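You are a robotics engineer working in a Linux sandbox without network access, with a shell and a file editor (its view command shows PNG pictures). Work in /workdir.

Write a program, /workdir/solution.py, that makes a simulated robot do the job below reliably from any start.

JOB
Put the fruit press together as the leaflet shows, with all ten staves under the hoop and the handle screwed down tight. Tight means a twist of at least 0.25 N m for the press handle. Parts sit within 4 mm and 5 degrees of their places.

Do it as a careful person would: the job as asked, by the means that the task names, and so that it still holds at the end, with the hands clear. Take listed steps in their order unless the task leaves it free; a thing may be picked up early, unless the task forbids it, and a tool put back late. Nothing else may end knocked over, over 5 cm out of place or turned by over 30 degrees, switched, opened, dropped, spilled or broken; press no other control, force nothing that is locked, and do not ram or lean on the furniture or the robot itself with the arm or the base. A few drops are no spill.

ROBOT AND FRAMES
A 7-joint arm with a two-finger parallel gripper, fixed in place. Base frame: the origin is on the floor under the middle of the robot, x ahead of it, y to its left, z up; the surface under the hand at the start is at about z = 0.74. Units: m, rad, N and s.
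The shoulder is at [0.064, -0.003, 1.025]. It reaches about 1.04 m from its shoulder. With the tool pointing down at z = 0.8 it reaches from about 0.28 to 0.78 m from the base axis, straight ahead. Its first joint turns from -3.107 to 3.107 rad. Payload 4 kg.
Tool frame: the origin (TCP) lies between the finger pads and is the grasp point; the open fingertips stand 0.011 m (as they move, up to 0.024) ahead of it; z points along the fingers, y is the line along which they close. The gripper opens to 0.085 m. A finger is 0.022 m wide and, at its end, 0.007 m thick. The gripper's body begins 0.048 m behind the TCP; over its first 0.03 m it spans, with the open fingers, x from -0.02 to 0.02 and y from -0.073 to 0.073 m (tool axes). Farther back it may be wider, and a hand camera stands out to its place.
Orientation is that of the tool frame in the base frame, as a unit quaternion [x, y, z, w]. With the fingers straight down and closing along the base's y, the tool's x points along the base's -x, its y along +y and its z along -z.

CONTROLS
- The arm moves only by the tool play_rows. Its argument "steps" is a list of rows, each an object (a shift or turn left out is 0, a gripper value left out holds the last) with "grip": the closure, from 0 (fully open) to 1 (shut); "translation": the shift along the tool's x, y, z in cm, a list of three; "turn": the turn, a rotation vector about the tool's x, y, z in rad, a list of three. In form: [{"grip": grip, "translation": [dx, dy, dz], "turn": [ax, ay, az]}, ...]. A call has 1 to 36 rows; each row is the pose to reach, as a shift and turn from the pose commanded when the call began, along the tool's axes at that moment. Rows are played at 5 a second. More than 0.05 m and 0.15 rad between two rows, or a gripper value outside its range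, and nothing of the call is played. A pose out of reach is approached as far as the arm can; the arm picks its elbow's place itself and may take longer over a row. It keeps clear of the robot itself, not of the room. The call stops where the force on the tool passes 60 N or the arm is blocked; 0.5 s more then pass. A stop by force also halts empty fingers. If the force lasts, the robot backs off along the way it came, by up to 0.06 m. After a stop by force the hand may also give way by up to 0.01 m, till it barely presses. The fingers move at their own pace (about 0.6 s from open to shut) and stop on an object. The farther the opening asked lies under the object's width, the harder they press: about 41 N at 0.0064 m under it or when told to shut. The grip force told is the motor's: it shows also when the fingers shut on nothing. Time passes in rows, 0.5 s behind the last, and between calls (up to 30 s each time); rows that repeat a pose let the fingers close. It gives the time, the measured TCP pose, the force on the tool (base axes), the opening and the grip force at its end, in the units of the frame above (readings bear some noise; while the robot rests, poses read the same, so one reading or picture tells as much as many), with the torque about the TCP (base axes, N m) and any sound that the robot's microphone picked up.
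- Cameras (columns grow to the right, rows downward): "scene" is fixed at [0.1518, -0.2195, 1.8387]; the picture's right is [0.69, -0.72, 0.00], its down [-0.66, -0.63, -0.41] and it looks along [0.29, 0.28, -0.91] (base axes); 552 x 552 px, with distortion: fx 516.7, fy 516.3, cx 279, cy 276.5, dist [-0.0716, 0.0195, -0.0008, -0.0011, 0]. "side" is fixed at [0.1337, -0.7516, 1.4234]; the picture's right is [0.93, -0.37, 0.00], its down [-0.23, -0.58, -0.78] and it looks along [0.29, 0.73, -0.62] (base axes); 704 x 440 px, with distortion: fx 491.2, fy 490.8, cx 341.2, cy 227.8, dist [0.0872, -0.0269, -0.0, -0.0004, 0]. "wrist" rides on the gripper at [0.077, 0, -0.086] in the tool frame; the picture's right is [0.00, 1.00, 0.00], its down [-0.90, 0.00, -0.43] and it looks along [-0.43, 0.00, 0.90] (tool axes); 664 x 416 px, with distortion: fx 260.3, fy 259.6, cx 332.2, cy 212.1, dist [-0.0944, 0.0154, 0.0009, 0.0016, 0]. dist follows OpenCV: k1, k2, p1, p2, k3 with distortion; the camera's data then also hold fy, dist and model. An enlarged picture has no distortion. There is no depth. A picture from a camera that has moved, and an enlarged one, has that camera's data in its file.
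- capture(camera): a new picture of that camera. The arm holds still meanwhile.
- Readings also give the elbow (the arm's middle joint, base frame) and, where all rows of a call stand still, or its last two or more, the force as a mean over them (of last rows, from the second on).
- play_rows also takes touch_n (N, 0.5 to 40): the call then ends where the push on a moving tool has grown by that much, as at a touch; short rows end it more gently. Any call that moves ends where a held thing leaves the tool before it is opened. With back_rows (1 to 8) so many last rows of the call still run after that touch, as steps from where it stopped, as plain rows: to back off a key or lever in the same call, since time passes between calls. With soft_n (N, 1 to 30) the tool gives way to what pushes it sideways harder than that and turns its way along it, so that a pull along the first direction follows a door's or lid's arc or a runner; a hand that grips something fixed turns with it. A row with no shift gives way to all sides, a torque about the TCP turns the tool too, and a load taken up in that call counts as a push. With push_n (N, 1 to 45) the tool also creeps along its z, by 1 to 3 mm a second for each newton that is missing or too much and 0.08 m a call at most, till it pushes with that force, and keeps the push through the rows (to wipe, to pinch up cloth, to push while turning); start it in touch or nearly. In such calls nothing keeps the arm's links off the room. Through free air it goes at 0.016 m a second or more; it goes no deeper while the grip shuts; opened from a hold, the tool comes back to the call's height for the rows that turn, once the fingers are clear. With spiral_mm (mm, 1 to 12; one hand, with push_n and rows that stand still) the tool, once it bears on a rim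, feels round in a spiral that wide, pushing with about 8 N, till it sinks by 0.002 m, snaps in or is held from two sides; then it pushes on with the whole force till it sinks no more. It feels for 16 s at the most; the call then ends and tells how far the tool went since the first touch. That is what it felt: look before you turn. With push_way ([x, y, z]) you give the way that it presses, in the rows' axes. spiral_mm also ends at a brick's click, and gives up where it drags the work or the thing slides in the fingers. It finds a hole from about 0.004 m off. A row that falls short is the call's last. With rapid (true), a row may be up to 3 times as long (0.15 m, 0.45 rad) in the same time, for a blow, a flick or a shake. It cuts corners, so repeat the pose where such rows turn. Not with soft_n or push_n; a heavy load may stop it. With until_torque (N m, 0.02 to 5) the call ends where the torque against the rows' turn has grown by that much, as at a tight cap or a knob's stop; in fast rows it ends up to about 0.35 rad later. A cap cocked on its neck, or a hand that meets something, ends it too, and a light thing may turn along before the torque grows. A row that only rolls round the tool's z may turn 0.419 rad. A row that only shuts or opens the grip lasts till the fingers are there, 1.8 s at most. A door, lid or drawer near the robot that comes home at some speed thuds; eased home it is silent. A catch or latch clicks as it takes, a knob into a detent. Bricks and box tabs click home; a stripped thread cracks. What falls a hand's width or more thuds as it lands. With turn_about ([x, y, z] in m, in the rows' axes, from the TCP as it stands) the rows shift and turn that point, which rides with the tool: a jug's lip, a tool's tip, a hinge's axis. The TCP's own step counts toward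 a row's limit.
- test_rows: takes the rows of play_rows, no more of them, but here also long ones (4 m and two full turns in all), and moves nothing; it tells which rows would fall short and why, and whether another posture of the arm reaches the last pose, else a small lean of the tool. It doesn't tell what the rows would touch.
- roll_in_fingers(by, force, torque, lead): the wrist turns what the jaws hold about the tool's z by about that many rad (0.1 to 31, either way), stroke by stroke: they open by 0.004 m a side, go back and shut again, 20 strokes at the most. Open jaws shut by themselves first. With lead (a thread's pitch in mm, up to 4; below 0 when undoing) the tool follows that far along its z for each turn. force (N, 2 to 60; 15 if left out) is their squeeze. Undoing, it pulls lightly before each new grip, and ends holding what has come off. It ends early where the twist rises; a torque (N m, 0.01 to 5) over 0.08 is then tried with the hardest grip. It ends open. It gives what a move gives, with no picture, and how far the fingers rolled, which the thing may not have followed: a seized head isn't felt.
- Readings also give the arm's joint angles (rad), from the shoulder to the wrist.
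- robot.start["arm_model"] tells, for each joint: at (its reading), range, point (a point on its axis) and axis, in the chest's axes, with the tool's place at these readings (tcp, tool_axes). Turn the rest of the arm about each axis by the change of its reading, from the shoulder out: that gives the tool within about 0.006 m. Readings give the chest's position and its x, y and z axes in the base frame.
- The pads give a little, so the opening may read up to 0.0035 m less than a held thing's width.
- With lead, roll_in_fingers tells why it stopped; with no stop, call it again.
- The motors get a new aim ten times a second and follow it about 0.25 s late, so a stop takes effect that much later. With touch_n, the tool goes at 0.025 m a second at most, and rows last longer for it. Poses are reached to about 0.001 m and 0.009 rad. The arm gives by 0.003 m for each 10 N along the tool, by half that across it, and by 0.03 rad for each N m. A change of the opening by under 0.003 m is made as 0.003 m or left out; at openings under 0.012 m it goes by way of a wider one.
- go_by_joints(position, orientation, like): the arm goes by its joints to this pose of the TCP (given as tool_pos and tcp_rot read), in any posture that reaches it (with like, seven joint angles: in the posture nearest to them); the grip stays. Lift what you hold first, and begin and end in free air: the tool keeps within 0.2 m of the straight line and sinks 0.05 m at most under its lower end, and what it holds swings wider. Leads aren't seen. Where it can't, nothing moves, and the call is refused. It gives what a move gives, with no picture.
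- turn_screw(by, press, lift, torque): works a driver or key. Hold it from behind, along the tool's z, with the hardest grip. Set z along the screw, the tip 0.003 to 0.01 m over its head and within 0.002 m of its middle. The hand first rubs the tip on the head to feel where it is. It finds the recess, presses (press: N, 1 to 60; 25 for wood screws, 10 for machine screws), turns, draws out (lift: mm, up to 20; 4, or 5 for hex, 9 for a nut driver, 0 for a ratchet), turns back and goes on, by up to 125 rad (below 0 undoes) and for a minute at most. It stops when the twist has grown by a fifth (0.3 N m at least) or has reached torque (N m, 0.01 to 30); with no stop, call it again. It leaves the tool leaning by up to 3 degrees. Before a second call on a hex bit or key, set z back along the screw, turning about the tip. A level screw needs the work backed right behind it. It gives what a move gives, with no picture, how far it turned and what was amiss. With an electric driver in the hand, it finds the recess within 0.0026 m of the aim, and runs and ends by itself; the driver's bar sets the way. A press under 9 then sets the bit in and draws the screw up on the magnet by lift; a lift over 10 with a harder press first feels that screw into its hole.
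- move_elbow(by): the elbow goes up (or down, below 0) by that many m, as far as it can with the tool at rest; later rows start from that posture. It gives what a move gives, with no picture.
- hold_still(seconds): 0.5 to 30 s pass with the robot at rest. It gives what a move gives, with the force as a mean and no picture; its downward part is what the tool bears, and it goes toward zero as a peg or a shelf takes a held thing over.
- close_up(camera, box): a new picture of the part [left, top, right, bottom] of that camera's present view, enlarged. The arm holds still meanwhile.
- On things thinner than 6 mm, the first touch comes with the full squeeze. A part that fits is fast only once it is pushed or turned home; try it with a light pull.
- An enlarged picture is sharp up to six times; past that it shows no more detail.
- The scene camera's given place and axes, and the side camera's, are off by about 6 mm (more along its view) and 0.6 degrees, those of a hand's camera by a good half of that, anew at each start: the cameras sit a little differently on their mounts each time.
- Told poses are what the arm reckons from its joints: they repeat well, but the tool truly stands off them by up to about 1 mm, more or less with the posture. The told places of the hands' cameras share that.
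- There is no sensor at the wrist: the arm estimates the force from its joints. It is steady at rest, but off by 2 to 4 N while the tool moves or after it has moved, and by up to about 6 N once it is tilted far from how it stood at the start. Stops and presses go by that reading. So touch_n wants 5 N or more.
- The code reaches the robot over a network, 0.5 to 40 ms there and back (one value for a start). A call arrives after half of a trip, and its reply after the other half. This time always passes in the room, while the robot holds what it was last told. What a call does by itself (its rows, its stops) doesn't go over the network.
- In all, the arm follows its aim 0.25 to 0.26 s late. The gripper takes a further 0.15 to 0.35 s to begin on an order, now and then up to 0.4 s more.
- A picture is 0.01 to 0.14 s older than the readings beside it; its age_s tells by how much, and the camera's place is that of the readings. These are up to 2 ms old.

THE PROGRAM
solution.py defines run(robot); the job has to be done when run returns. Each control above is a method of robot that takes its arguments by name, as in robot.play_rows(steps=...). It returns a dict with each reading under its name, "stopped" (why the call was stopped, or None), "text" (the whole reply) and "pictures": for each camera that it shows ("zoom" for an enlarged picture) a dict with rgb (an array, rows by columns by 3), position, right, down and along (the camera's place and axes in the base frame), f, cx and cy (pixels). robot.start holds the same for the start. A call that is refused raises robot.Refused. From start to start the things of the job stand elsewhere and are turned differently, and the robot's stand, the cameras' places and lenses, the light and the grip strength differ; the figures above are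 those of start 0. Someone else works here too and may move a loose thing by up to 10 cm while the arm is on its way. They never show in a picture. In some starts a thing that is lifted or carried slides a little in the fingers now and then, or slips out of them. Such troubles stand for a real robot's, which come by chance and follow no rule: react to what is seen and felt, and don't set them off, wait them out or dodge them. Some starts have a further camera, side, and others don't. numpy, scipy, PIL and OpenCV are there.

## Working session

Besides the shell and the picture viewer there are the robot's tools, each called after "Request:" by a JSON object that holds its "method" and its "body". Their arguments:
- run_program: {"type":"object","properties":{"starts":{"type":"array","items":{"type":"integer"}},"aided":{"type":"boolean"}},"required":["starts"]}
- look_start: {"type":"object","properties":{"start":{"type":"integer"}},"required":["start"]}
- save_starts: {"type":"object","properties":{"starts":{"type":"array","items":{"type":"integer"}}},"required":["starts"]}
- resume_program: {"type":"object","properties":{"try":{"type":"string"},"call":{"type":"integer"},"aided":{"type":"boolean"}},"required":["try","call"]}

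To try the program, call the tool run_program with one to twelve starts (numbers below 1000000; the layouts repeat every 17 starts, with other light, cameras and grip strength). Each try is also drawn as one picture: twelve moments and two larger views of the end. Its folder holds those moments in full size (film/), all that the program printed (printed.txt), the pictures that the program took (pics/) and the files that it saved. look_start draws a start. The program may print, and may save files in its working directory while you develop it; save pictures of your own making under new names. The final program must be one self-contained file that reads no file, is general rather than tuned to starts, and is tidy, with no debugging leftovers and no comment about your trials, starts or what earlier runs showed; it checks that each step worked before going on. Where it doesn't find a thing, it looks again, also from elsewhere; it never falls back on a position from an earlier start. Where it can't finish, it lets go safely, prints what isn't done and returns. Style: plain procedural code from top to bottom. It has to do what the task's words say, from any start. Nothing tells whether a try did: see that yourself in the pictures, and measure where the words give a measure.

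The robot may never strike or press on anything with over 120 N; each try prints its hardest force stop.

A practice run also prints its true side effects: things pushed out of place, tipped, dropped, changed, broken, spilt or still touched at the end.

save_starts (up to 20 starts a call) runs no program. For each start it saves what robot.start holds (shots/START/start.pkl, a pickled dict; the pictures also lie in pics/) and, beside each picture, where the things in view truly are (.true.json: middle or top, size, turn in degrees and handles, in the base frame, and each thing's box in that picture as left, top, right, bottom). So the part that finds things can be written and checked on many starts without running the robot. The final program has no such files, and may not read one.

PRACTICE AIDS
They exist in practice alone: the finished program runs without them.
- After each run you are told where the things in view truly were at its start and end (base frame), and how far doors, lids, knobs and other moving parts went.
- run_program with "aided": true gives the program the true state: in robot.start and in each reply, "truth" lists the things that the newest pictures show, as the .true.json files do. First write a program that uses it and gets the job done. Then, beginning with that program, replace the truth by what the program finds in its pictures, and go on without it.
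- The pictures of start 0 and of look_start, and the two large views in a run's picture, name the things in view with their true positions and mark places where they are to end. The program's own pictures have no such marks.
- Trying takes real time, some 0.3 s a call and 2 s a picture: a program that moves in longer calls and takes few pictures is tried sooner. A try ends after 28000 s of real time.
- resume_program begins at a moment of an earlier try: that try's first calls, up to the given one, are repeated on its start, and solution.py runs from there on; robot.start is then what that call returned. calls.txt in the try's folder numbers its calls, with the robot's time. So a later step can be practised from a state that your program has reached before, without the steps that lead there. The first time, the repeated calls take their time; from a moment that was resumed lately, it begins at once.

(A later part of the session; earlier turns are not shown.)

```bash
cd /workdir/dev && cat src/10_head.py src/20_motion.py src/30_shapes.py
```

```text
"""Puts the fruit press together, guided by the camera on the hand.

Order, as on the leaflet: drain plate, pressing disc, two blocks, ten staves,
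hoop, collar, handle. Lengths are in metres and angles in radians.
"""
from contextlib import suppress
from itertools import combinations
from types import SimpleNamespace

import cv2
import numpy as np
from scipy.ndimage import maximum_filter1d
from scipy.spatial import Delaunay, cKDTree
from scipy.spatial.transform import Rotation

UP = np.array([0.0, 0.0, 1.0])

# The arm and the hand.
SHOULDER = np.array([0.06, 0.0, 1.025])
UPPER_ARM, FOREARM, WRIST_TO_TCP = 0.4208, 0.3144, 0.3096
REACH_MIN, REACH_MAX = 0.255, 0.726
FULL_OPENING = 0.085
PALM = 0.048
FAST, SLOW = 0.04, 0.012

# The pan, with heights above the table.
PAN_FLOOR, SPINDLE_TOP, POCKET_RADIUS, POCKET_DEPTH = 0.059, 0.179, 0.066, 0.016
THREAD_START = 0.009

# The handle has to take 0.25 N m; the margin covers the noise of the torque reading.
GOAL_TORQUE = 0.5
MOST_SETBACKS = 7

# Colours as log(red / green), log(green / blue) and log(green) against the table's: least and most.
WOOD = np.array([[0.00, 0.12, -1.2], [0.45, 0.55, 0.9]])
BRASS = np.array([[-0.05, 0.42, -1.4], [0.40, 1.60, 0.9]])
RED = np.array([[0.50, -0.30, -2.5], [2.50, 0.50, 0.3]])
GREEN = np.array([[-2.0, -0.05, -2.5], [-0.20, 0.80, 0.2]])
BLACK = np.array([[-0.15, -0.30, -2.5], [0.10, 0.05, -0.6]])
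STEEL = np.array([[-0.12, -0.30, -0.9], [0.05, -0.03, 1.2]])

state = SimpleNamespace()


class Trouble(Exception):
    """A step did not go as it should."""


# ---------------------------------------------------------------- geometry

def wrap(angle, period=2 * np.pi):
    return (angle + period / 2) % period - period / 2


def turn(vector):
    return Rotation.from_rotvec(vector).as_matrix()


def turn_vector(matrix):
    return Rotation.from_matrix(matrix).as_rotvec()


def heading(angle):
    return np.array([np.cos(angle), np.sin(angle), 0.0])


def bearing(vector):
    return np.arctan2(vector[1], vector[0])


def norm(vectors):
    return np.linalg.norm(vectors, axis=-1)


def unit(vectors):
    return vectors / np.maximum(norm(vectors), 1e-12)[..., None]


def swing(start, end):
    """The rotation vector that takes one unit vector to another by the shortest way."""
    axis = np.cross(start, end)
    return unit(axis) * np.arctan2(norm(axis), start @ end)


def hand_axes(yaw, pitch=0.0):
    """Fingers down, camera towards yaw; a positive pitch points the fingers that way too."""
    axes = np.column_stack([heading(yaw), -heading(yaw + np.pi / 2), -UP])
    return axes @ turn([0.0, pitch, 0.0])


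def yaw_and_lean(axes):
    lean = swing(-UP, axes[:, 2])
    return bearing(turn(-lean) @ axes[:, 0]), lean


# ------------------------------------------------------------------ motion

def wrist_offset(position, axes):
    return position - WRIST_TO_TCP * axes[:, 2] - SHOULDER


def posture(position, axes):
    """The joint angles, near enough, that give this pose with the elbow up."""
    wrist = wrist_offset(position, axes)
    span = np.clip(norm(wrist), 0.12, UPPER_ARM + FOREARM - 1e-4)
    elbow = np.arccos((span ** 2 - UPPER_ARM ** 2 - FOREARM ** 2) / (2 * UPPER_ARM * FOREARM))
    shoulder = (np.arctan2(norm(wrist[:2]), wrist[2])
                - np.arctan2(FOREARM * np.sin(elbow), UPPER_ARM + FOREARM * np.cos(elbow)))
    local = (turn(UP * bearing(wrist)) @ turn([0.0, shoulder + elbow, 0.0])).T @ axes
    return np.array([bearing(wrist), shoulder, 0.0, elbow, -bearing(local[:, 2]),
                     np.arccos(np.clip(local[2, 2], -1, 1)), np.arctan2(local[2, 1], local[2, 0])])


def reachable(position, axes):
    joints = posture(position, axes)
    return (REACH_MIN <= norm(wrist_offset(position, axes)) <= REACH_MAX
            and abs(joints[4]) < 1.3 and 0.25 < joints[5] < 1.98 and abs(joints[6]) < 2.8)


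def lean_into_reach(position, axes):
    """Leans a pose about the TCP, just as far as the arm needs."""
    for _ in range(200):
        wrist = wrist_offset(position, axes)
        if REACH_MIN <= norm(wrist) <= REACH_MAX:
            break
        way = np.cross(axes[:, 2], wrist)
        axes = turn(way / norm(way) * (0.004 if norm(wrist) > REACH_MAX else -0.004)) @ axes
    return position, axes


def note(reply):
    state.reply = reply
    state.position = np.array(reply["tool_pos"])
    state.axes = Rotation.from_quat(reply["tcp_rot"]).as_matrix()
    state.opening = reply["width"]
    if state.held:
        state.held.position = to_world(state, state.grip.position)
        state.held.axes = state.axes @ state.grip.axes
    return reply


def leg(start, goal, step):
    """Poses along an arc round the shoulder, turning the way round that the last joint allows.

    Start and goal are (position, axes, angle of the last joint).
    """
    ends = []
    for position, axes, joint in (start, goal):
        yaw, lean = yaw_and_lean(axes)
        about, offset = bearing(wrist_offset(position, axes)) + joint, position - SHOULDER
        ends.append(np.r_[bearing(offset), norm(offset[:2]), offset[2], about + wrap(yaw - about), lean])
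    change = ends[1] - ends[0]
    length = norm(change[:3] * [max(ends[0][1], ends[1][1]), 1, 1])
    count = int(max(length / step, np.hypot(change[3], norm(change[4:])) / 0.135)) + 1
    poses = [ends[0] + change * (k + 1) / count for k in range(count)]
    return [(SHOULDER + pose[1] * heading(pose[0]) + pose[2] * UP, turn(pose[4:]) @ hand_axes(pose[3]))
            for pose in poses]


def play(poses, opening=None, **options):
    """Plays poses as rows; False if the arm stopped before the last."""
    for first in range(0, len(poses), 20):
        rows = [{"translation": (100 * state.axes.T @ (position - state.position)).tolist(),
                 "turn": turn_vector(state.axes.T @ axes).tolist()}
                for position, axes in poses[first:first + 20]]
        if opening is not None:
            rows[0]["grip"] = float(np.clip(1 - opening / FULL_OPENING, 0, 1))
        reply = note(state.robot.play_rows(steps=rows, **options))
        if state.held and abs(state.opening - state.width) > 0.003:
            raise Trouble(f"the {state.held.shape.name} has slipped from the grip")
        position, axes = poses[first + len(rows) - 1]
        if (reply["stopped"] or norm(position - state.position) > 0.012
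                or norm(turn_vector(axes @ state.axes.T)) > 0.06):
            return False
    return True


def move(*stations, opening=None, **options):
    """Moves through stations (position, axes, length of a row); False if stopped on the way."""
    poses, last = [], (state.position, state.axes, state.reply["joint angles"][6])
    for position, axes, step in stations:
        position, axes = lean_into_reach(position, axes)
        nearby = norm((position - last[0])[:2]) < 0.03 and norm(turn_vector(axes @ last[1].T)) < 0.2
        goal = (position, axes, last[2] if nearby else posture(position, axes)[6])
        poses += [lean_into_reach(*pose) for pose in leg(last, goal, step)]
        last = goal
    return play(poses, opening, **options)


def set_opening(opening):
    note(state.robot.play_rows(steps=[{"grip": float(np.clip(1 - opening / FULL_OPENING, 0, 1))}]))


def raise_elbow():
    """Brings the arm back to its plain posture if the elbow has wandered off to a side."""
    if abs(state.reply["joint angles"][2]) < 1.2 or state.held or state.position[2] < state.table + 0.3:
        return
    try:
        note(state.robot.go_by_joints(position=state.position.tolist(),
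                                      orientation=Rotation.from_matrix(state.axes).as_quat().tolist(),
                                      like=posture(state.position, state.axes).tolist()))
    except state.robot.Refused:
        pass


def rise(height, opening=None):
    """Goes straight up until the TCP is so high above the table."""
    lift = max(state.table + height - state.position[2], 0.0)
    if not move((state.position + lift * UP, state.axes, 0.025), opening=opening):
        raise Trouble("the hand was stopped on its way up")


def travel(position, axes, opening=None):
    """Goes to a pose by way of the free air above the press, and keeps back from the leaflet."""
    level = state.table + SPINDLE_TOP + (0.125 if state.held and state.held.shape is STAVE else 0.07)
    stations = []
    for end, end_axes in ((state.position, state.axes), (position, axes)):
        high = np.r_[end[:2], max(end[2], level)]
        back = max(norm((high - SHOULDER)[:2]) - 0.62, 0.0) * heading(bearing(high - SHOULDER))
        stations.append([(end, end_axes, 0.025), (high, end_axes, FAST), (high - back, end_axes, FAST)])
    if not move(*stations[0][1:], *stations[1][::-1], opening=opening):
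        raise Trouble("the arm was stopped on its way")
    raise_elbow()


# ------------------------------------------------------------------ shapes
# A shape's origin is the middle of its underside. Its edges are rows of a point and a direction.

def line(start, end, spacing=0.003):
    start, end = np.array(start), np.array(end)
    count = max(6, round(norm(end - start) / spacing))
    shares = (np.arange(count)[:, None] + 0.5) / count
    return np.c_[start + shares * (end - start), np.tile(unit(end - start), (count, 1))]


def outline(corners):
    return np.vstack([line(corners[k - 1], corners[k]) for k in range(len(corners))])


def rectangle(half_x, half_y, height, middle=0.0):
    return np.array([[middle + i * half_x, j * half_y, height] for i, j in ((1, 1), (1, -1), (-1, -1), (-1, 1))])


def circle(radius, height):
    angles = np.linspace(0, 2 * np.pi, int(20 + 900 * radius), endpoint=False)
    return np.array([np.r_[radius * heading(a) + height * UP, heading(a + np.pi / 2)] for a in angles])


def make_shape(name, tint, face, rings=(), boxes=(), edges=(), period=0.0, bevel=0.001, countersink=0.0):
    """Rings are (bore, radius, bottom, top), boxes (half x, half y, bottom, top).

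    The face is the height at which the shape shows best from above, and the
    period is the turn after which it looks the same again (0 if it is round).
    """
    edges, hull = list(edges), []
    for k, (_, radius, bottom, top) in enumerate(rings):
        edges += [circle(radius, bottom if k else bevel), circle(radius, top - bevel)]
        hull += [circle(radius, height) for height in np.arange(top, bottom, -0.008)]
    height = max(solid[3] for solid in (*rings, *boxes))
    if rings and rings[-1][0]:
        edges += [circle(rings[-1][0] + countersink, height), circle(rings[0][0], countersink)]
    hull = np.vstack(edges + hull)[:, :3]
    shape = SimpleNamespace(name=name, tint=tint, face=face, rings=rings, boxes=boxes, edges=np.vstack(edges),
                            hull=hull, period=period, bevel=bevel, height=height, radius=norm(hull[:, :2]).max())
    points = np.random.default_rng(0).uniform(hull.min(0), hull.max(0), (4000, 3))
    shape.core = points[inside(shape, points)][:200]
    return shape


def inside(shape, points):
    x, y, z = np.moveaxis(points, -1, 0)
    off_axis, within = np.hypot(x, y), np.zeros(x.shape, bool)
    for bore, radius, bottom, top in shape.rings:
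        within |= (off_axis >= bore) & (off_axis < radius) & (z > max(bottom, shape.bevel)) & (z < top - shape.bevel)
    for half_x, half_y, bottom, top in shape.boxes:
        within |= (abs(x) < half_x) & (abs(y) < half_y) & (z > bottom) & (z < top)
    return within


def stave_shape():
    foot, ankle = rectangle(0.004, 0.014, 0.0), rectangle(0.006, 0.016, 0.003)
    neck, top = rectangle(0.006, 0.016, 0.092), rectangle(0.004, 0.014, 0.095)
    edges = [outline(corners) for corners in (foot, ankle, neck, top)]
    edges += [line(low, high, 0.005) for low, high in zip(ankle, neck)]
    return make_shape("stave", WOOD, 0.093, edges=edges, period=np.pi,
                      boxes=[(0.006, 0.016, 0.003, 0.092), (0.004, 0.014, 0.0, 0.095)])


def pan_shape():
    edges = [circle(0.0959, 0.064), circle(0.0912, 0.064)]
    for k in range(10):
        pocket = rectangle(0.0064, 0.0164, PAN_FLOOR, POCKET_RADIUS)
        edges.append(outline(pocket @ turn(UP * k * np.pi / 5).T))
    return make_shape("pan", GREEN, 0.0595, edges=edges, period=np.pi / 5,
                      rings=[(0.0, 0.006, PAN_FLOOR, SPINDLE_TOP)], boxes=[(0.042, 0.042, 0.0, PAN_FLOOR)])


def handle_shape():
    edges = [line([i * 0.02, j * 0.006, 0.013], [i * 0.05, j * 0.006, 0.013]) for i in (-1, 1) for j in (-1, 1)]
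    return make_shape("handle", RED, 0.015, edges=edges, period=np.pi,
                      rings=[(0.0064, 0.016, 0.0, 0.026)], boxes=[(0.066, 0.004, 0.009, 0.017)])


PAN, STAVE, HANDLE = pan_shape(), stave_shape(), handle_shape()
PLATE = make_shape("drain plate", STEEL, 0.003, [(0.0067, 0.056, 0.0, 0.004), (0.0067, 0.015, 0.004, 0.018)],
                   bevel=0.0003)
DISC = make_shape("pressing disc", WOOD, 0.015, [(0.0067, 0.056, 0.0, 0.016), (0.0067, 0.02, 0.016, 0.028)])
BLOCK = make_shape("block", WOOD, 0.023, [(0.0067, 0.026, 0.0, 0.024)], bevel=0.0015, countersink=0.0019)
HOOP = make_shape("hoop", BLACK, 0.018, [(0.075, 0.079, 0.0, 0.014), (0.065, 0.079, 0.014, 0.019)], bevel=0.0003)
COLLAR = make_shape("collar", BRASS, 0.011, [(0.0066, 0.016, 0.0, 0.012)], countersink=0.0014)
ASSEMBLY = ((PLATE, 1), (DISC, 1), (BLOCK, 2), (STAVE, 10), (HOOP, 1), (COLLAR, 1), (HANDLE, 1))


def hand_boxes(opening):
    """The room that the hand takes, as the low and high corners of boxes in (x, |y|, z) of the tool."""
    half, tip = opening / 2, fingertip(opening)
    return np.array([[[-0.011, half, tip - 0.02], [0.011, half + 0.008, tip]],
                     [[-0.011, half, tip - 0.036], [0.011, half + 0.02, tip - 0.02]],
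                     [[-0.02, half, tip - 0.06], [0.02, half + 0.034, tip - 0.036]],
                     [[-0.02, 0.0, -0.1], [0.02, 0.074, -PALM]],
                     [[-0.038, 0.0, -0.14], [0.038, 0.038, -0.082]],
                     [[-0.06, 0.0, -0.11], [0.0, 0.018, -0.075]],
                     [[0.065, 0.0, -0.14], [0.1, 0.022, -0.078]],
                     [[-0.047, 0.0, -0.38], [0.047, 0.047, -0.13]],
                     [[0.0, 0.0, -0.165], [0.08, 0.047, -0.13]]])


def fingertip(opening):
    """How far the fingertips stand ahead of the TCP."""
    return np.sqrt(0.05715 ** 2 - (opening / 2 - 0.0052) ** 2) - 0.0323


def distance_to_boxes(boxes, points):
    """Points are in tool axes; the distance is negative inside a box."""
    folded = np.stack([points[..., 0], abs(points[..., 1]), points[..., 2]], -1)[..., None, :]
    beyond = np.maximum(boxes[:, 0] - folded, folded - boxes[:, 1])
    return (norm(np.maximum(beyond, 0)) + np.minimum(beyond.max(-1), 0)).min(-1)


def make_thing(shape, position, axes):
    return SimpleNamespace(shape=shape, position=np.array(position, float), axes=axes, placed=False)


def middle_of(thing):
    return thing.position + thing.shape.height / 2 * thing.axes[:, 2]


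def stands(thing):
    return thing.axes[2, 2] > 0.995 and thing.position[2] < state.table + 0.004


def right_way_up(thing):
    """A stave is the same at both ends, so its higher end counts as its top."""
    if thing.shape is STAVE and thing.axes[2, 2] < 0:
        thing.position, thing.axes = to_world(thing, STAVE.height * UP), thing.axes * [1, -1, -1]


def to_world(frame, points):
    return frame.position + points @ frame.axes.T


def to_local(frame, points):
    return (points - frame.position) @ frame.axes


def relative(frame, thing):
    return SimpleNamespace(position=to_local(frame, thing.position), axes=frame.axes.T @ thing.axes)
```

```bash
cd /workdir/dev && cat src/40_vision.py src/50_survey.py
```

```text
# ---------------------------------------------------------------- pictures

SIGHT_STEPS = np.r_[0.0008, 0.002, np.arange(0.004, 0.13, 0.004)]


def make_view(picture):
    """A picture with its edges: their strength, and their direction as a doubled angle."""
    image = cv2.GaussianBlur(np.sqrt(picture["rgb"].astype(np.float32) + 4), (0, 0), 0.8)
    slopes = doubled_slopes(image)
    return SimpleNamespace(
        rgb=picture["rgb"], image=image, slopes=slopes, grain=np.sqrt(np.median(norm(slopes))) + 0.01,
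        told=np.array(picture["position"]), focal=picture["f"], centre=np.array([picture["cx"], picture["cy"]]),
        told_axes=np.column_stack([picture["right"], picture["down"], picture["along"]]),
        hand=SimpleNamespace(position=state.position, axes=state.axes), opening=state.opening)


def look(box):
    return make_view(state.robot.close_up(camera="wrist", box=[int(side) for side in box])["pictures"]["zoom"])


def look_at(thing, margin=0.012):
    """An enlarged picture that holds a thing and a margin round it."""
    local = to_local(state.lens, to_local(state, to_world(thing, thing.shape.edges[:, :3])))
    slopes = local[:, :2] / np.maximum(local[:, 2:], 0.01)
    pixels = state.lens.centre + state.lens.focal * slopes / (1 + 0.09 * norm(slopes)[:, None] ** 2)
    pixels = np.clip(pixels, 0, state.lens.size)
    extent = np.ptp(pixels, axis=0) + 2 * margin * state.lens.focal / np.median(local[:, 2])
    size = state.lens.size * np.clip((extent / state.lens.size).max(), 0.25, 1.0)
    corner = np.clip((pixels.min(0) + pixels.max(0) - size) / 2, 0, state.lens.size - size)
    return look([*corner, *(corner + size)])


def doubled_slopes(image):
    dx, dy = (cv2.Sobel(image, cv2.CV_32F, k, 1 - k, scale=1 / 8) for k in (1, 0))
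    return np.dstack([(dx * dx - dy * dy).sum(2), (2 * dx * dy).sum(2)])


def camera_of(view):
    """The true place and axes of the camera, with the error of its mount taken out."""
    return SimpleNamespace(position=view.told + view.told_axes @ state.mount[:3],
                           axes=view.told_axes @ turn(state.mount[3:]))


def project(view, points):
    local = to_local(camera_of(view), points)
    return (view.centre + view.focal * local[..., :2] / np.maximum(local[..., 2:], 1e-3)).astype(np.float32)


def in_picture(view, pixels):
    return ((pixels > 2) & (pixels < np.array(view.rgb.shape[1::-1]) - 3)).all(-1)


def visible_edges(view, thing):
    """The points and directions of a thing's edges that nothing known hides from the camera."""
    eye = camera_of(view).position
    edges, local_eye = [thing.shape.edges], to_local(thing, eye)
    for _, radius, bottom, top in thing.shape.rings:
        if norm(local_eye[:2]) > radius and top - bottom > 0.008:
            for side in (-1, 1):
                flank = radius * heading(bearing(local_eye) + side * np.arccos(radius / norm(local_eye[:2])))
                edges.append(line(flank + bottom * UP, flank + top * UP))
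    edges = np.vstack(edges)
    points, ways = to_world(thing, edges[:, :3]), edges[:, 3:] @ thing.axes.T
    sight = points[:, None] + unit(eye - points)[:, None] * SIGHT_STEPS[:, None]
    hidden = inside(thing.shape, to_local(thing, sight)).any(1) | ~in_picture(view, project(view, points))
    for other in state.things:
        if other is not thing and norm(other.position - thing.position) < 0.22:
            hidden |= inside(other.shape, to_local(other, sight[:, 1:])).any(1)
    sight = points[:, None] + (eye - points)[:, None] * np.linspace(0.0, 0.8, 40)[:, None]
    hidden |= (distance_to_boxes(hand_boxes(view.opening)[:3], to_local(view.hand, sight)) < 0.001).any(1)
    return points[~hidden], ways[~hidden]


def find_edges(view, thing, reach):
    """Searches the picture across each visible edge point.

    Gives the points, the directions across them, the offsets that were tried,
    a weight for each offset at which an edge lies, and the size of a pixel there.
    """
    points, ways = visible_edges(view, thing)
    if not len(points):
        return None
    rays = points - camera_of(view).position
    across = unit(np.cross(rays, ways))
    offsets = np.linspace(-reach, reach, 2 * round(reach / 0.00012) + 1)
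    pixels = project(view, points[:, None] + across[:, None] * offsets[:, None])
    angles = 2 * bearing((project(view, points + 0.002 * ways) - project(view, points)).T)
    slopes = cv2.remap(view.slopes, pixels, None, cv2.INTER_CUBIC)
    strength = np.sqrt(np.maximum(-slopes[..., 0] * np.cos(angles)[:, None]
                                  - slopes[..., 1] * np.sin(angles)[:, None], 0)) / view.grain
    peaks = (strength == maximum_filter1d(strength, 5)) & (strength > 2.0)
    peaks[:, [0, -1]] = False
    return points, across, offsets, peaks * strength / (strength + 5), np.median(norm(rays)) / view.focal


def motion_rows(points, across, pivot):
    """How far edge points go across their edges for a shift and turn in a pivot's axes."""
    return np.c_[across @ pivot.axes, np.cross(points - pivot.position, across) @ pivot.axes]


def displace(thing, pivot, motion):
    rotation = turn(pivot.axes @ motion[3:])
    thing.position = pivot.position + pivot.axes @ motion[:3] + rotation @ (thing.position - pivot.position)
    thing.axes = rotation @ thing.axes


def search(views, thing, pivot, slack, tolerance):
    """Moves a thing to the best of many poses within the slack (three shifts, three turns)."""
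    reach = min(max(slack[:3]) + max(slack[3:]) * 0.05, 0.02) + 2 * tolerance
    motions = np.random.default_rng(0).uniform(-1, 1, (3000, 6)) * slack
    motions[:1000] *= 0.35
    scores = np.zeros(len(motions))
    for found in filter(None, (find_edges(view, thing, reach) for view in views)):
        points, across, offsets, weights, _ = found
        nearness = np.zeros_like(weights)
        for shift in range(-int(tolerance / 0.00006), int(tolerance / 0.00006) + 1):
            fall = np.exp(-0.5 * (shift * 0.00012 / tolerance) ** 2)
            nearness = np.maximum(nearness, np.roll(np.pad(weights, ((0, 0), (0, 40))), shift, 1)[:, :-40] * fall)
        moves = motion_rows(points, across, pivot) @ motions.T
        columns = np.clip(np.rint((moves + reach) / (offsets[1] - offsets[0])), 0, len(offsets) - 1)
        scores += np.take_along_axis(nearness, columns.astype(int), 1).sum(0)
    displace(thing, pivot, motions[np.argmax(scores)])


def refine(views, thing, pivot, slack, tolerances, mount_slack=0.0):
    """Draws a thing's edges onto those in the pictures; gives the share that meet one."""
    scale = np.r_[slack, np.array([1, 1, 1, 3, 3, 3]) * mount_slack]
    gone = np.zeros(12)
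    for tolerance in tolerances:
        rows, misses, trusts, hits = [np.zeros((0, 12))], [[]], [[]], [[]]
        for view in views:
            found = find_edges(view, thing, 3 * tolerance + 0.001)
            if found:
                points, across, offsets, weights, pixel = found
                spread = max(tolerance, 0.7 * pixel)
                weights = weights * np.exp(-0.5 * (offsets / spread) ** 2)
                rows.append(np.c_[motion_rows(points, across, pivot), -motion_rows(points, across, camera_of(view))])
                misses.append(weights ** 2 @ offsets / ((weights ** 2).sum(1) + 1e-30))
                trusts.append(weights.max(1) / spread ** 2)
                hits.append((weights.max(1) > 0) & (abs(misses[-1]) < 1.5 * spread))
        rows, misses, trusts = np.vstack(rows) * scale, np.concatenate(misses), np.concatenate(trusts)
        step = np.linalg.solve(rows.T * trusts @ rows + np.eye(12), rows.T * trusts @ misses - gone)
        gone += step
        displace(thing, pivot, (step * scale)[:6])
        state.mount = state.mount + (step * scale)[6:]
    return np.concatenate(hits).sum() / max(len(misses), 30)


def level_pivot(thing):
    return SimpleNamespace(position=thing.position.copy(), axes=np.eye(3))


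def locate(views, thing, shift, spin):
    """Finds a thing that rests within so much shift and spin of where it was thought to be."""
    slack = np.array([shift, shift, 0, 0, 0, spin if thing.shape.period else 0])
    search(views, thing, level_pivot(thing), slack, max(0.0005, shift / 7))
    return refine(views, thing, level_pivot(thing), slack, [0.0008, 0.0005, 0.0004])


def is_at(views, thing, goal):
    """Supposes a thing to be at a place, and tells whether the pictures bear that out."""
    thing.position, thing.axes = goal.position, goal.axes
    slack = np.array([0.002, 0.002, 0.002, 0.02, 0.02, 0.13 if thing.shape is HANDLE else 0.02])
    search(views, thing, level_pivot(thing), slack, 0.0007)
    quality = refine(views, thing, level_pivot(thing), slack, [0.001, 0.0007, 0.0005, 0.0004])
    miss, thing.position = norm(thing.position - goal.position), goal.position
    dbg('is_at', thing.shape.name, round(quality, 2), round(miss * 1000, 1))
    thing.axes = goal.axes
    return quality > 0.78 and miss < 0.005


# ------------------------------------------------------------------ survey

CELL, MAP_CORNER, MAP_SIZE = 0.002, np.array([0.08, -0.75]), (520, 780)


def cell_points(rows, columns, height):
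    return np.c_[MAP_CORNER + CELL * np.c_[columns, rows], np.full(len(rows), state.table + height)]


def flatten(view, height):
    """A picture laid onto a level plane at a height above the table, and the cells that it covers."""
    camera = camera_of(view)
    lens = np.array([[view.focal, 0, view.centre[0]], [0, view.focal, view.centre[1]], [0, 0, 1]])
    corner = np.r_[MAP_CORNER, state.table + height] - camera.position
    warp = lens @ camera.axes.T @ np.column_stack([[CELL, 0, 0], [0, CELL, 0], corner])
    flat = cv2.warpPerspective(view.image, warp, MAP_SIZE, flags=cv2.INTER_LINEAR | cv2.WARP_INVERSE_MAP)
    rows, columns = np.ogrid[:MAP_SIZE[1], :MAP_SIZE[0]]
    ahead = warp[2, 0] * columns + warp[2, 1] * rows + warp[2, 2] > 0.05
    near = np.hypot(corner[0] + CELL * columns, corner[1] + CELL * rows) < -1.1 * corner[2]
    return flat, (cv2.erode(flat[..., 0], np.ones((5, 5))) > 1.9) & ahead & near


def table_colour(views):
    flats = [flatten(view, 0.0) for view in views]
    middle = norm(cell_points(*np.indices(MAP_SIZE[::-1]).reshape(2, -1), 0.0)[:, :2] - [0.6, 0.0]) < 0.35
    return np.median(np.vstack([flat[covered & middle.reshape(covered.shape)] for flat, covered in flats]), 0)


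def has_tint(pixels, tint):
    red, green, blue = np.moveaxis(2 * np.log(np.maximum(pixels, 1) / state.white), -1, 0)
    colour = np.stack([red - green, green - blue, green], -1)
    return ((colour > tint[0]) & (colour < tint[1])).all(-1)


def tinted(views, points, tint):
    """The share of the points' images that have a tint."""
    hits = []
    for view in views:
        pixels = project(view, points)
        columns, rows = pixels[in_picture(view, pixels)].astype(int).T
        hits += list(has_tint(view.image[rows, columns], tint))
    return np.mean(hits) if hits else 0.0


def focus(views, height, tint):
    """The colour and the edges that all views agree on at one height."""
    total, count = np.zeros(MAP_SIZE[::-1] + (3,), np.float32), np.zeros(MAP_SIZE[::-1], np.float32)
    for view in views:
        flat, covered = flatten(view, height)
        slopes = doubled_slopes(flat)[covered]
        slopes /= norm(slopes)[:, None] + (5 * view.grain) ** 2
        total[covered] += np.c_[has_tint(flat[covered], tint), slopes]
        count += covered
    return total / (count[..., None] + 0.5)


def template(shape, axes, height):
    """What a shape in this attitude, resting on the table, looks like at a height."""
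    thing = make_thing(shape, -UP * min(0.0, (shape.edges[:, :3] @ axes[2]).min()), axes)
    points, ways = to_world(thing, shape.edges[:, :3]), shape.edges[:, 3:] @ axes.T
    half = int(abs(points[:, :2]).max() / CELL) + 8
    kernel = np.zeros((2 * half + 1, 2 * half + 1, 3), np.float32)
    level = abs(points[:, 2] - height) < 0.0035
    columns, rows = (np.rint(points[level, :2] / CELL).astype(int) + half).T
    angles = 2 * bearing(ways[level].T)
    np.add.at(kernel, (rows, columns), -np.c_[0 * angles, np.cos(angles), np.sin(angles)] / len(angles))
    rows, columns = np.indices(kernel.shape[:2])
    grid = np.dstack([(columns - half) * CELL, (rows - half) * CELL, np.full(rows.shape, height - 0.001)])
    face = inside(shape, to_local(thing, grid))
    kernel[..., 0] = face / face.sum()
    return kernel, thing.position


def proposals(views, shape, attitude, height, count):
    """The likeliest places for a shape, best first."""
    plane = focus(views, height, shape.tint)
    yaws = np.arange(0, shape.period or 0.1, min(0.2, 0.005 / shape.radius) if shape.period else 1)
    scores = []
    for yaw in yaws:
        kernel, origin = template(shape, turn(UP * yaw) @ attitude, height)
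        colour, *edges = (cv2.filter2D(plane[..., k], -1, kernel[..., k]) for k in range(3))
        scores.append(colour ** 2 * np.maximum(edges[0] + edges[1], 0))
    best = np.max(scores, 0)
    rows, columns = np.nonzero((best == cv2.dilate(best, np.ones((13, 13)))) & (best > 0.01))
    order = np.argsort(-best[rows, columns])[:count]
    things = []
    for row, column, point in zip(rows[order], columns[order], cell_points(rows[order], columns[order], 0.0)):
        yaw = yaws[np.argmax([score[row, column] for score in scores])]
        things.append(make_thing(shape, point + origin, turn(UP * yaw) @ attitude))
    return things


def survey(shift=0.0):
    """Pictures of the whole table, from an inner and an outer arc."""
    side = 1 if state.position[1] > 0 else -1
    inner = [(side * azimuth + shift, 0.39, 0.0) for azimuth in (0.9, 0.3, -0.3, -0.9)]
    outer = [(side * azimuth + shift, 0.47, 0.5) for azimuth in (-0.75, -0.25, 0.25, 0.75)]
    views = []
    for azimuth, radius, pitch in inner + outer:
        position = np.r_[SHOULDER[:2], state.table + 0.41] + radius * heading(azimuth)
        travel(position, hand_axes(azimuth, pitch), FULL_OPENING)
        views += [look(np.tile(state.lens.size, 2) * box) for box in ([0, 0, 0.57, 0.57], [0.43, 0, 1, 0.57])]
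    return views


def find_pan(views):
    """Finds the pan, and takes it as the gauge for the camera's mount and the table's height."""
    state.white = table_colour(views)
    for pan in proposals(views, PAN, np.eye(3), PAN.face, 1):
        locate(views, pan, 0.005, 0.1)
        slack = np.array([0.004, 0.004, 0.004, 0, 0, 0.03])
        if refine(views, pan, level_pivot(pan), slack, np.geomspace(0.005, 0.0005, 16), 0.004) < 0.6:
            break
        close = []
        for swivel, pitch in ((-2.2, 0.0), (-1.2, 0.5), (-0.5, 0.0), (0.5, 0.5), (1.2, 0.0), (2.2, 0.2)):
            axes = hand_axes(bearing(pan.position - SHOULDER) + swivel, pitch)
            travel(pan.position + (SPINDLE_TOP + 0.07) * UP - (0.03 + 0.12 * pitch) * axes[:, 0] * [1, 1, 0], axes)
            close.append(look_at(pan))
        quality = refine(views + close, pan, level_pivot(pan), slack, np.geomspace(0.004, 0.0003, 14), 0.004)
        dbg('pan', pan.position, bearing(pan.axes[:, 0]), quality, state.mount * 1000)
        if quality > 0.6:
            pan.placed, state.pan, state.things, state.table = True, pan, [pan], pan.position[2]
            state.spout = max(bearing(pan.axes[:, 0]) + (np.arange(10) + 0.5) * np.pi / 5, key=lambda yaw: tinted(
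                views, np.array([pan.position + r * heading(yaw) + 0.05 * UP for r in (0.11, 0.115, 0.12)]), GREEN))
            return
    raise Trouble("the pan is not to be seen")


def matched_points(views):
    """Points in space at which features of two pictures meet."""
    sift, marks, points = cv2.SIFT_create(1200), [], [np.zeros((0, 3))]
    for view in views:
        spots, codes = sift.detectAndCompute(cv2.cvtColor(view.rgb, cv2.COLOR_RGB2GRAY), None)
        if len(spots) > 1:
            camera = camera_of(view)
            rays = np.c_[(cv2.KeyPoint_convert(spots) - view.centre) / view.focal, np.ones(len(spots))]
            marks.append((camera.position, unit(rays @ camera.axes.T), codes))
    for (eye, rays, codes), (other_eye, other_rays, other_codes) in combinations(marks, 2):
        for best, second in cv2.BFMatcher().knnMatch(codes, other_codes, 2):
            if best.distance < 0.75 * second.distance and norm(eye - other_eye) > 0.1:
                both = np.column_stack([rays[best.queryIdx], -other_rays[best.trainIdx]])
                lengths = np.linalg.lstsq(both, other_eye - eye, rcond=None)[0]
                if norm(eye + both @ lengths - other_eye) < 0.0015 and lengths.min() > 0.1:
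                    points.append(eye + lengths[0] * both[:, 0])
    return np.vstack(points)


def find_leaflet(views):
    """Points all over the leaflet, which is the steep plane that holds most features."""
    points = matched_points(views)
    points = points[(points[:, 2] > state.table + 0.035) & (norm(points - state.pan.position) > 0.15)]
    if len(points) < 20:
        return np.zeros((0, 3))
    first, second, third = points[np.random.default_rng(0).integers(len(points), size=(3, 2000))]
    normals = unit(np.cross(second - first, third - first))
    on_plane = abs(normals @ points.T - (normals * first).sum(1)[:, None]) < 0.005
    best = np.argmax(on_plane.sum(1) * (abs(normals[:, 2]) < 0.8) * (norm(normals) > 0.5))
    points, across = points[on_plane[best]], unit(np.cross(normals[best], UP))
    slope = np.cross(across, normals[best])
    middle = np.median(points, 0)
    along = np.sort((points - middle) @ across)
    low, high = max(np.split(along, np.nonzero(np.diff(along) > 0.09)[0] + 1), key=len)[[0, -1]]
    return np.array([middle + a * across + (state.table + z - middle[2]) / slope[2] * slope
                     for a in np.arange(low - 0.04, high + 0.04, 0.01) for z in np.arange(0, 0.32, 0.01)])


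def standing_guesses(views, shape):
    """Loose parts of a shape that may stand on the table, each with the quality of its fit."""
    guesses = [(locate(views, thing, 0.003, 0.2), thing)
               for thing in proposals(views, shape, np.eye(3), shape.face, 2 * unseen(shape) + 6)
               if not overlaps(thing)]
    dbg(shape.name, np.sort([quality for quality, _ in guesses])[::-1].round(2)[:12])
    return guesses


def close_views(thing):
    """Enlarged pictures of a thing from two sides."""
    offset, views = middle_of(thing) - SHOULDER, []
    radius = np.clip(norm(offset[:2]) - 0.1, 0.36, 0.6)
    for side in (-1, 1):
        position = np.r_[SHOULDER[:2], state.table + 0.28] + radius * heading(bearing(offset) + side * 0.12 / radius)
        way = middle_of(thing) - position
        travel(position, hand_axes(bearing(way), np.clip(np.arctan2(norm(way[:2]) - 0.08, 0.36) + 0.1, 0, 0.7)),
               FULL_OPENING)
        views.append(look_at(thing, 0.025))
    return views


def confirm(thing):
    """Whether a closer look bears out a guess."""
    views = close_views(thing)
    dbg_state('confirm', thing)
    slack = np.array([0.003, 0.003, 0, 0, 0, 0.05] if stands(thing) else [0.003, 0.003, 0.003, 0.05, 0.05, 0.05])
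    search(views, thing, level_pivot(thing), slack, 0.0007)
    quality = refine(views, thing, level_pivot(thing), slack, [0.001, 0.0007, 0.0005, 0.0005])
    dbg('confirm', thing.shape.name, middle_of(thing), thing.axes[2], round(quality, 2))
    return quality > 0.7


def accept(guesses, least, sure=0.72):
    """Takes the best guesses for parts; those that fit less than well get a closer look first."""
    for quality, thing in sorted(guesses, key=lambda guess: -guess[0])[:14]:
        if quality > least and unseen(thing.shape) and not overlaps(thing):
            if quality > sure + state.doubt or confirm(thing):
                state.things.append(thing)


def find_arrived(views, shape):
    """Finds a part that has dropped into its place by itself."""
    for goal in goals_on_press(shape)[:12 if shape.period else 1]:
        thing = make_thing(shape, goal.position, goal.axes)
        if is_at(views, thing, goal):
            thing.placed = True
            state.things.append(thing)
            return


def unseen(shape):
    return dict((each.name, count) for each, count in ASSEMBLY)[shape.name] - sum(
        thing.shape is shape for thing in state.things)


def find_parts(views):
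    """Finds the parts that are not yet on the press, and what else stands in the hand's way."""
    state.things = [thing for thing in state.things if thing.placed]
    for least in (0.72, 0.55):
        for shape in filter(unseen, (HOOP, DISC, PLATE, HANDLE, BLOCK, COLLAR, STAVE)):
            accept(standing_guesses(views, shape), least)
    if parts_to_fit() and unseen(parts_to_fit()[0]):
        find_arrived(views, parts_to_fit()[0])
    if not state.spread:
        state.spread = Delaunay(np.vstack([to_world(thing, thing.shape.hull)[:, :2] for thing in state.things]))
    wooden = cell_points(*(2 * np.array(np.nonzero(focus(views, 0.02, WOOD)[::2, ::2, 0] > 0.7))), 0.024)
    for thing in state.things:
        wooden = wooden[cKDTree(to_world(thing, thing.shape.hull)[:, :2]).query(wooden[:, :2])[0] > 0.012]
        wooden = wooden[~inside(thing.shape, to_local(thing, wooden - 0.022 * UP))]
    spout = state.pan.position + outline(rectangle(0.016, 0.013, 0.056, 0.11))[:, :3] @ turn(UP * state.spout).T
    state.clutter = np.vstack([wooden, spout, find_leaflet(views)])


def overlaps(thing):
    """Whether a thing would take up the room of one that is known."""
    return any(inside(one.shape, to_local(one, to_world(other, other.shape.core))).mean() > 0.1
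               for known in state.things for one, other in ((thing, known), (known, thing)))
```

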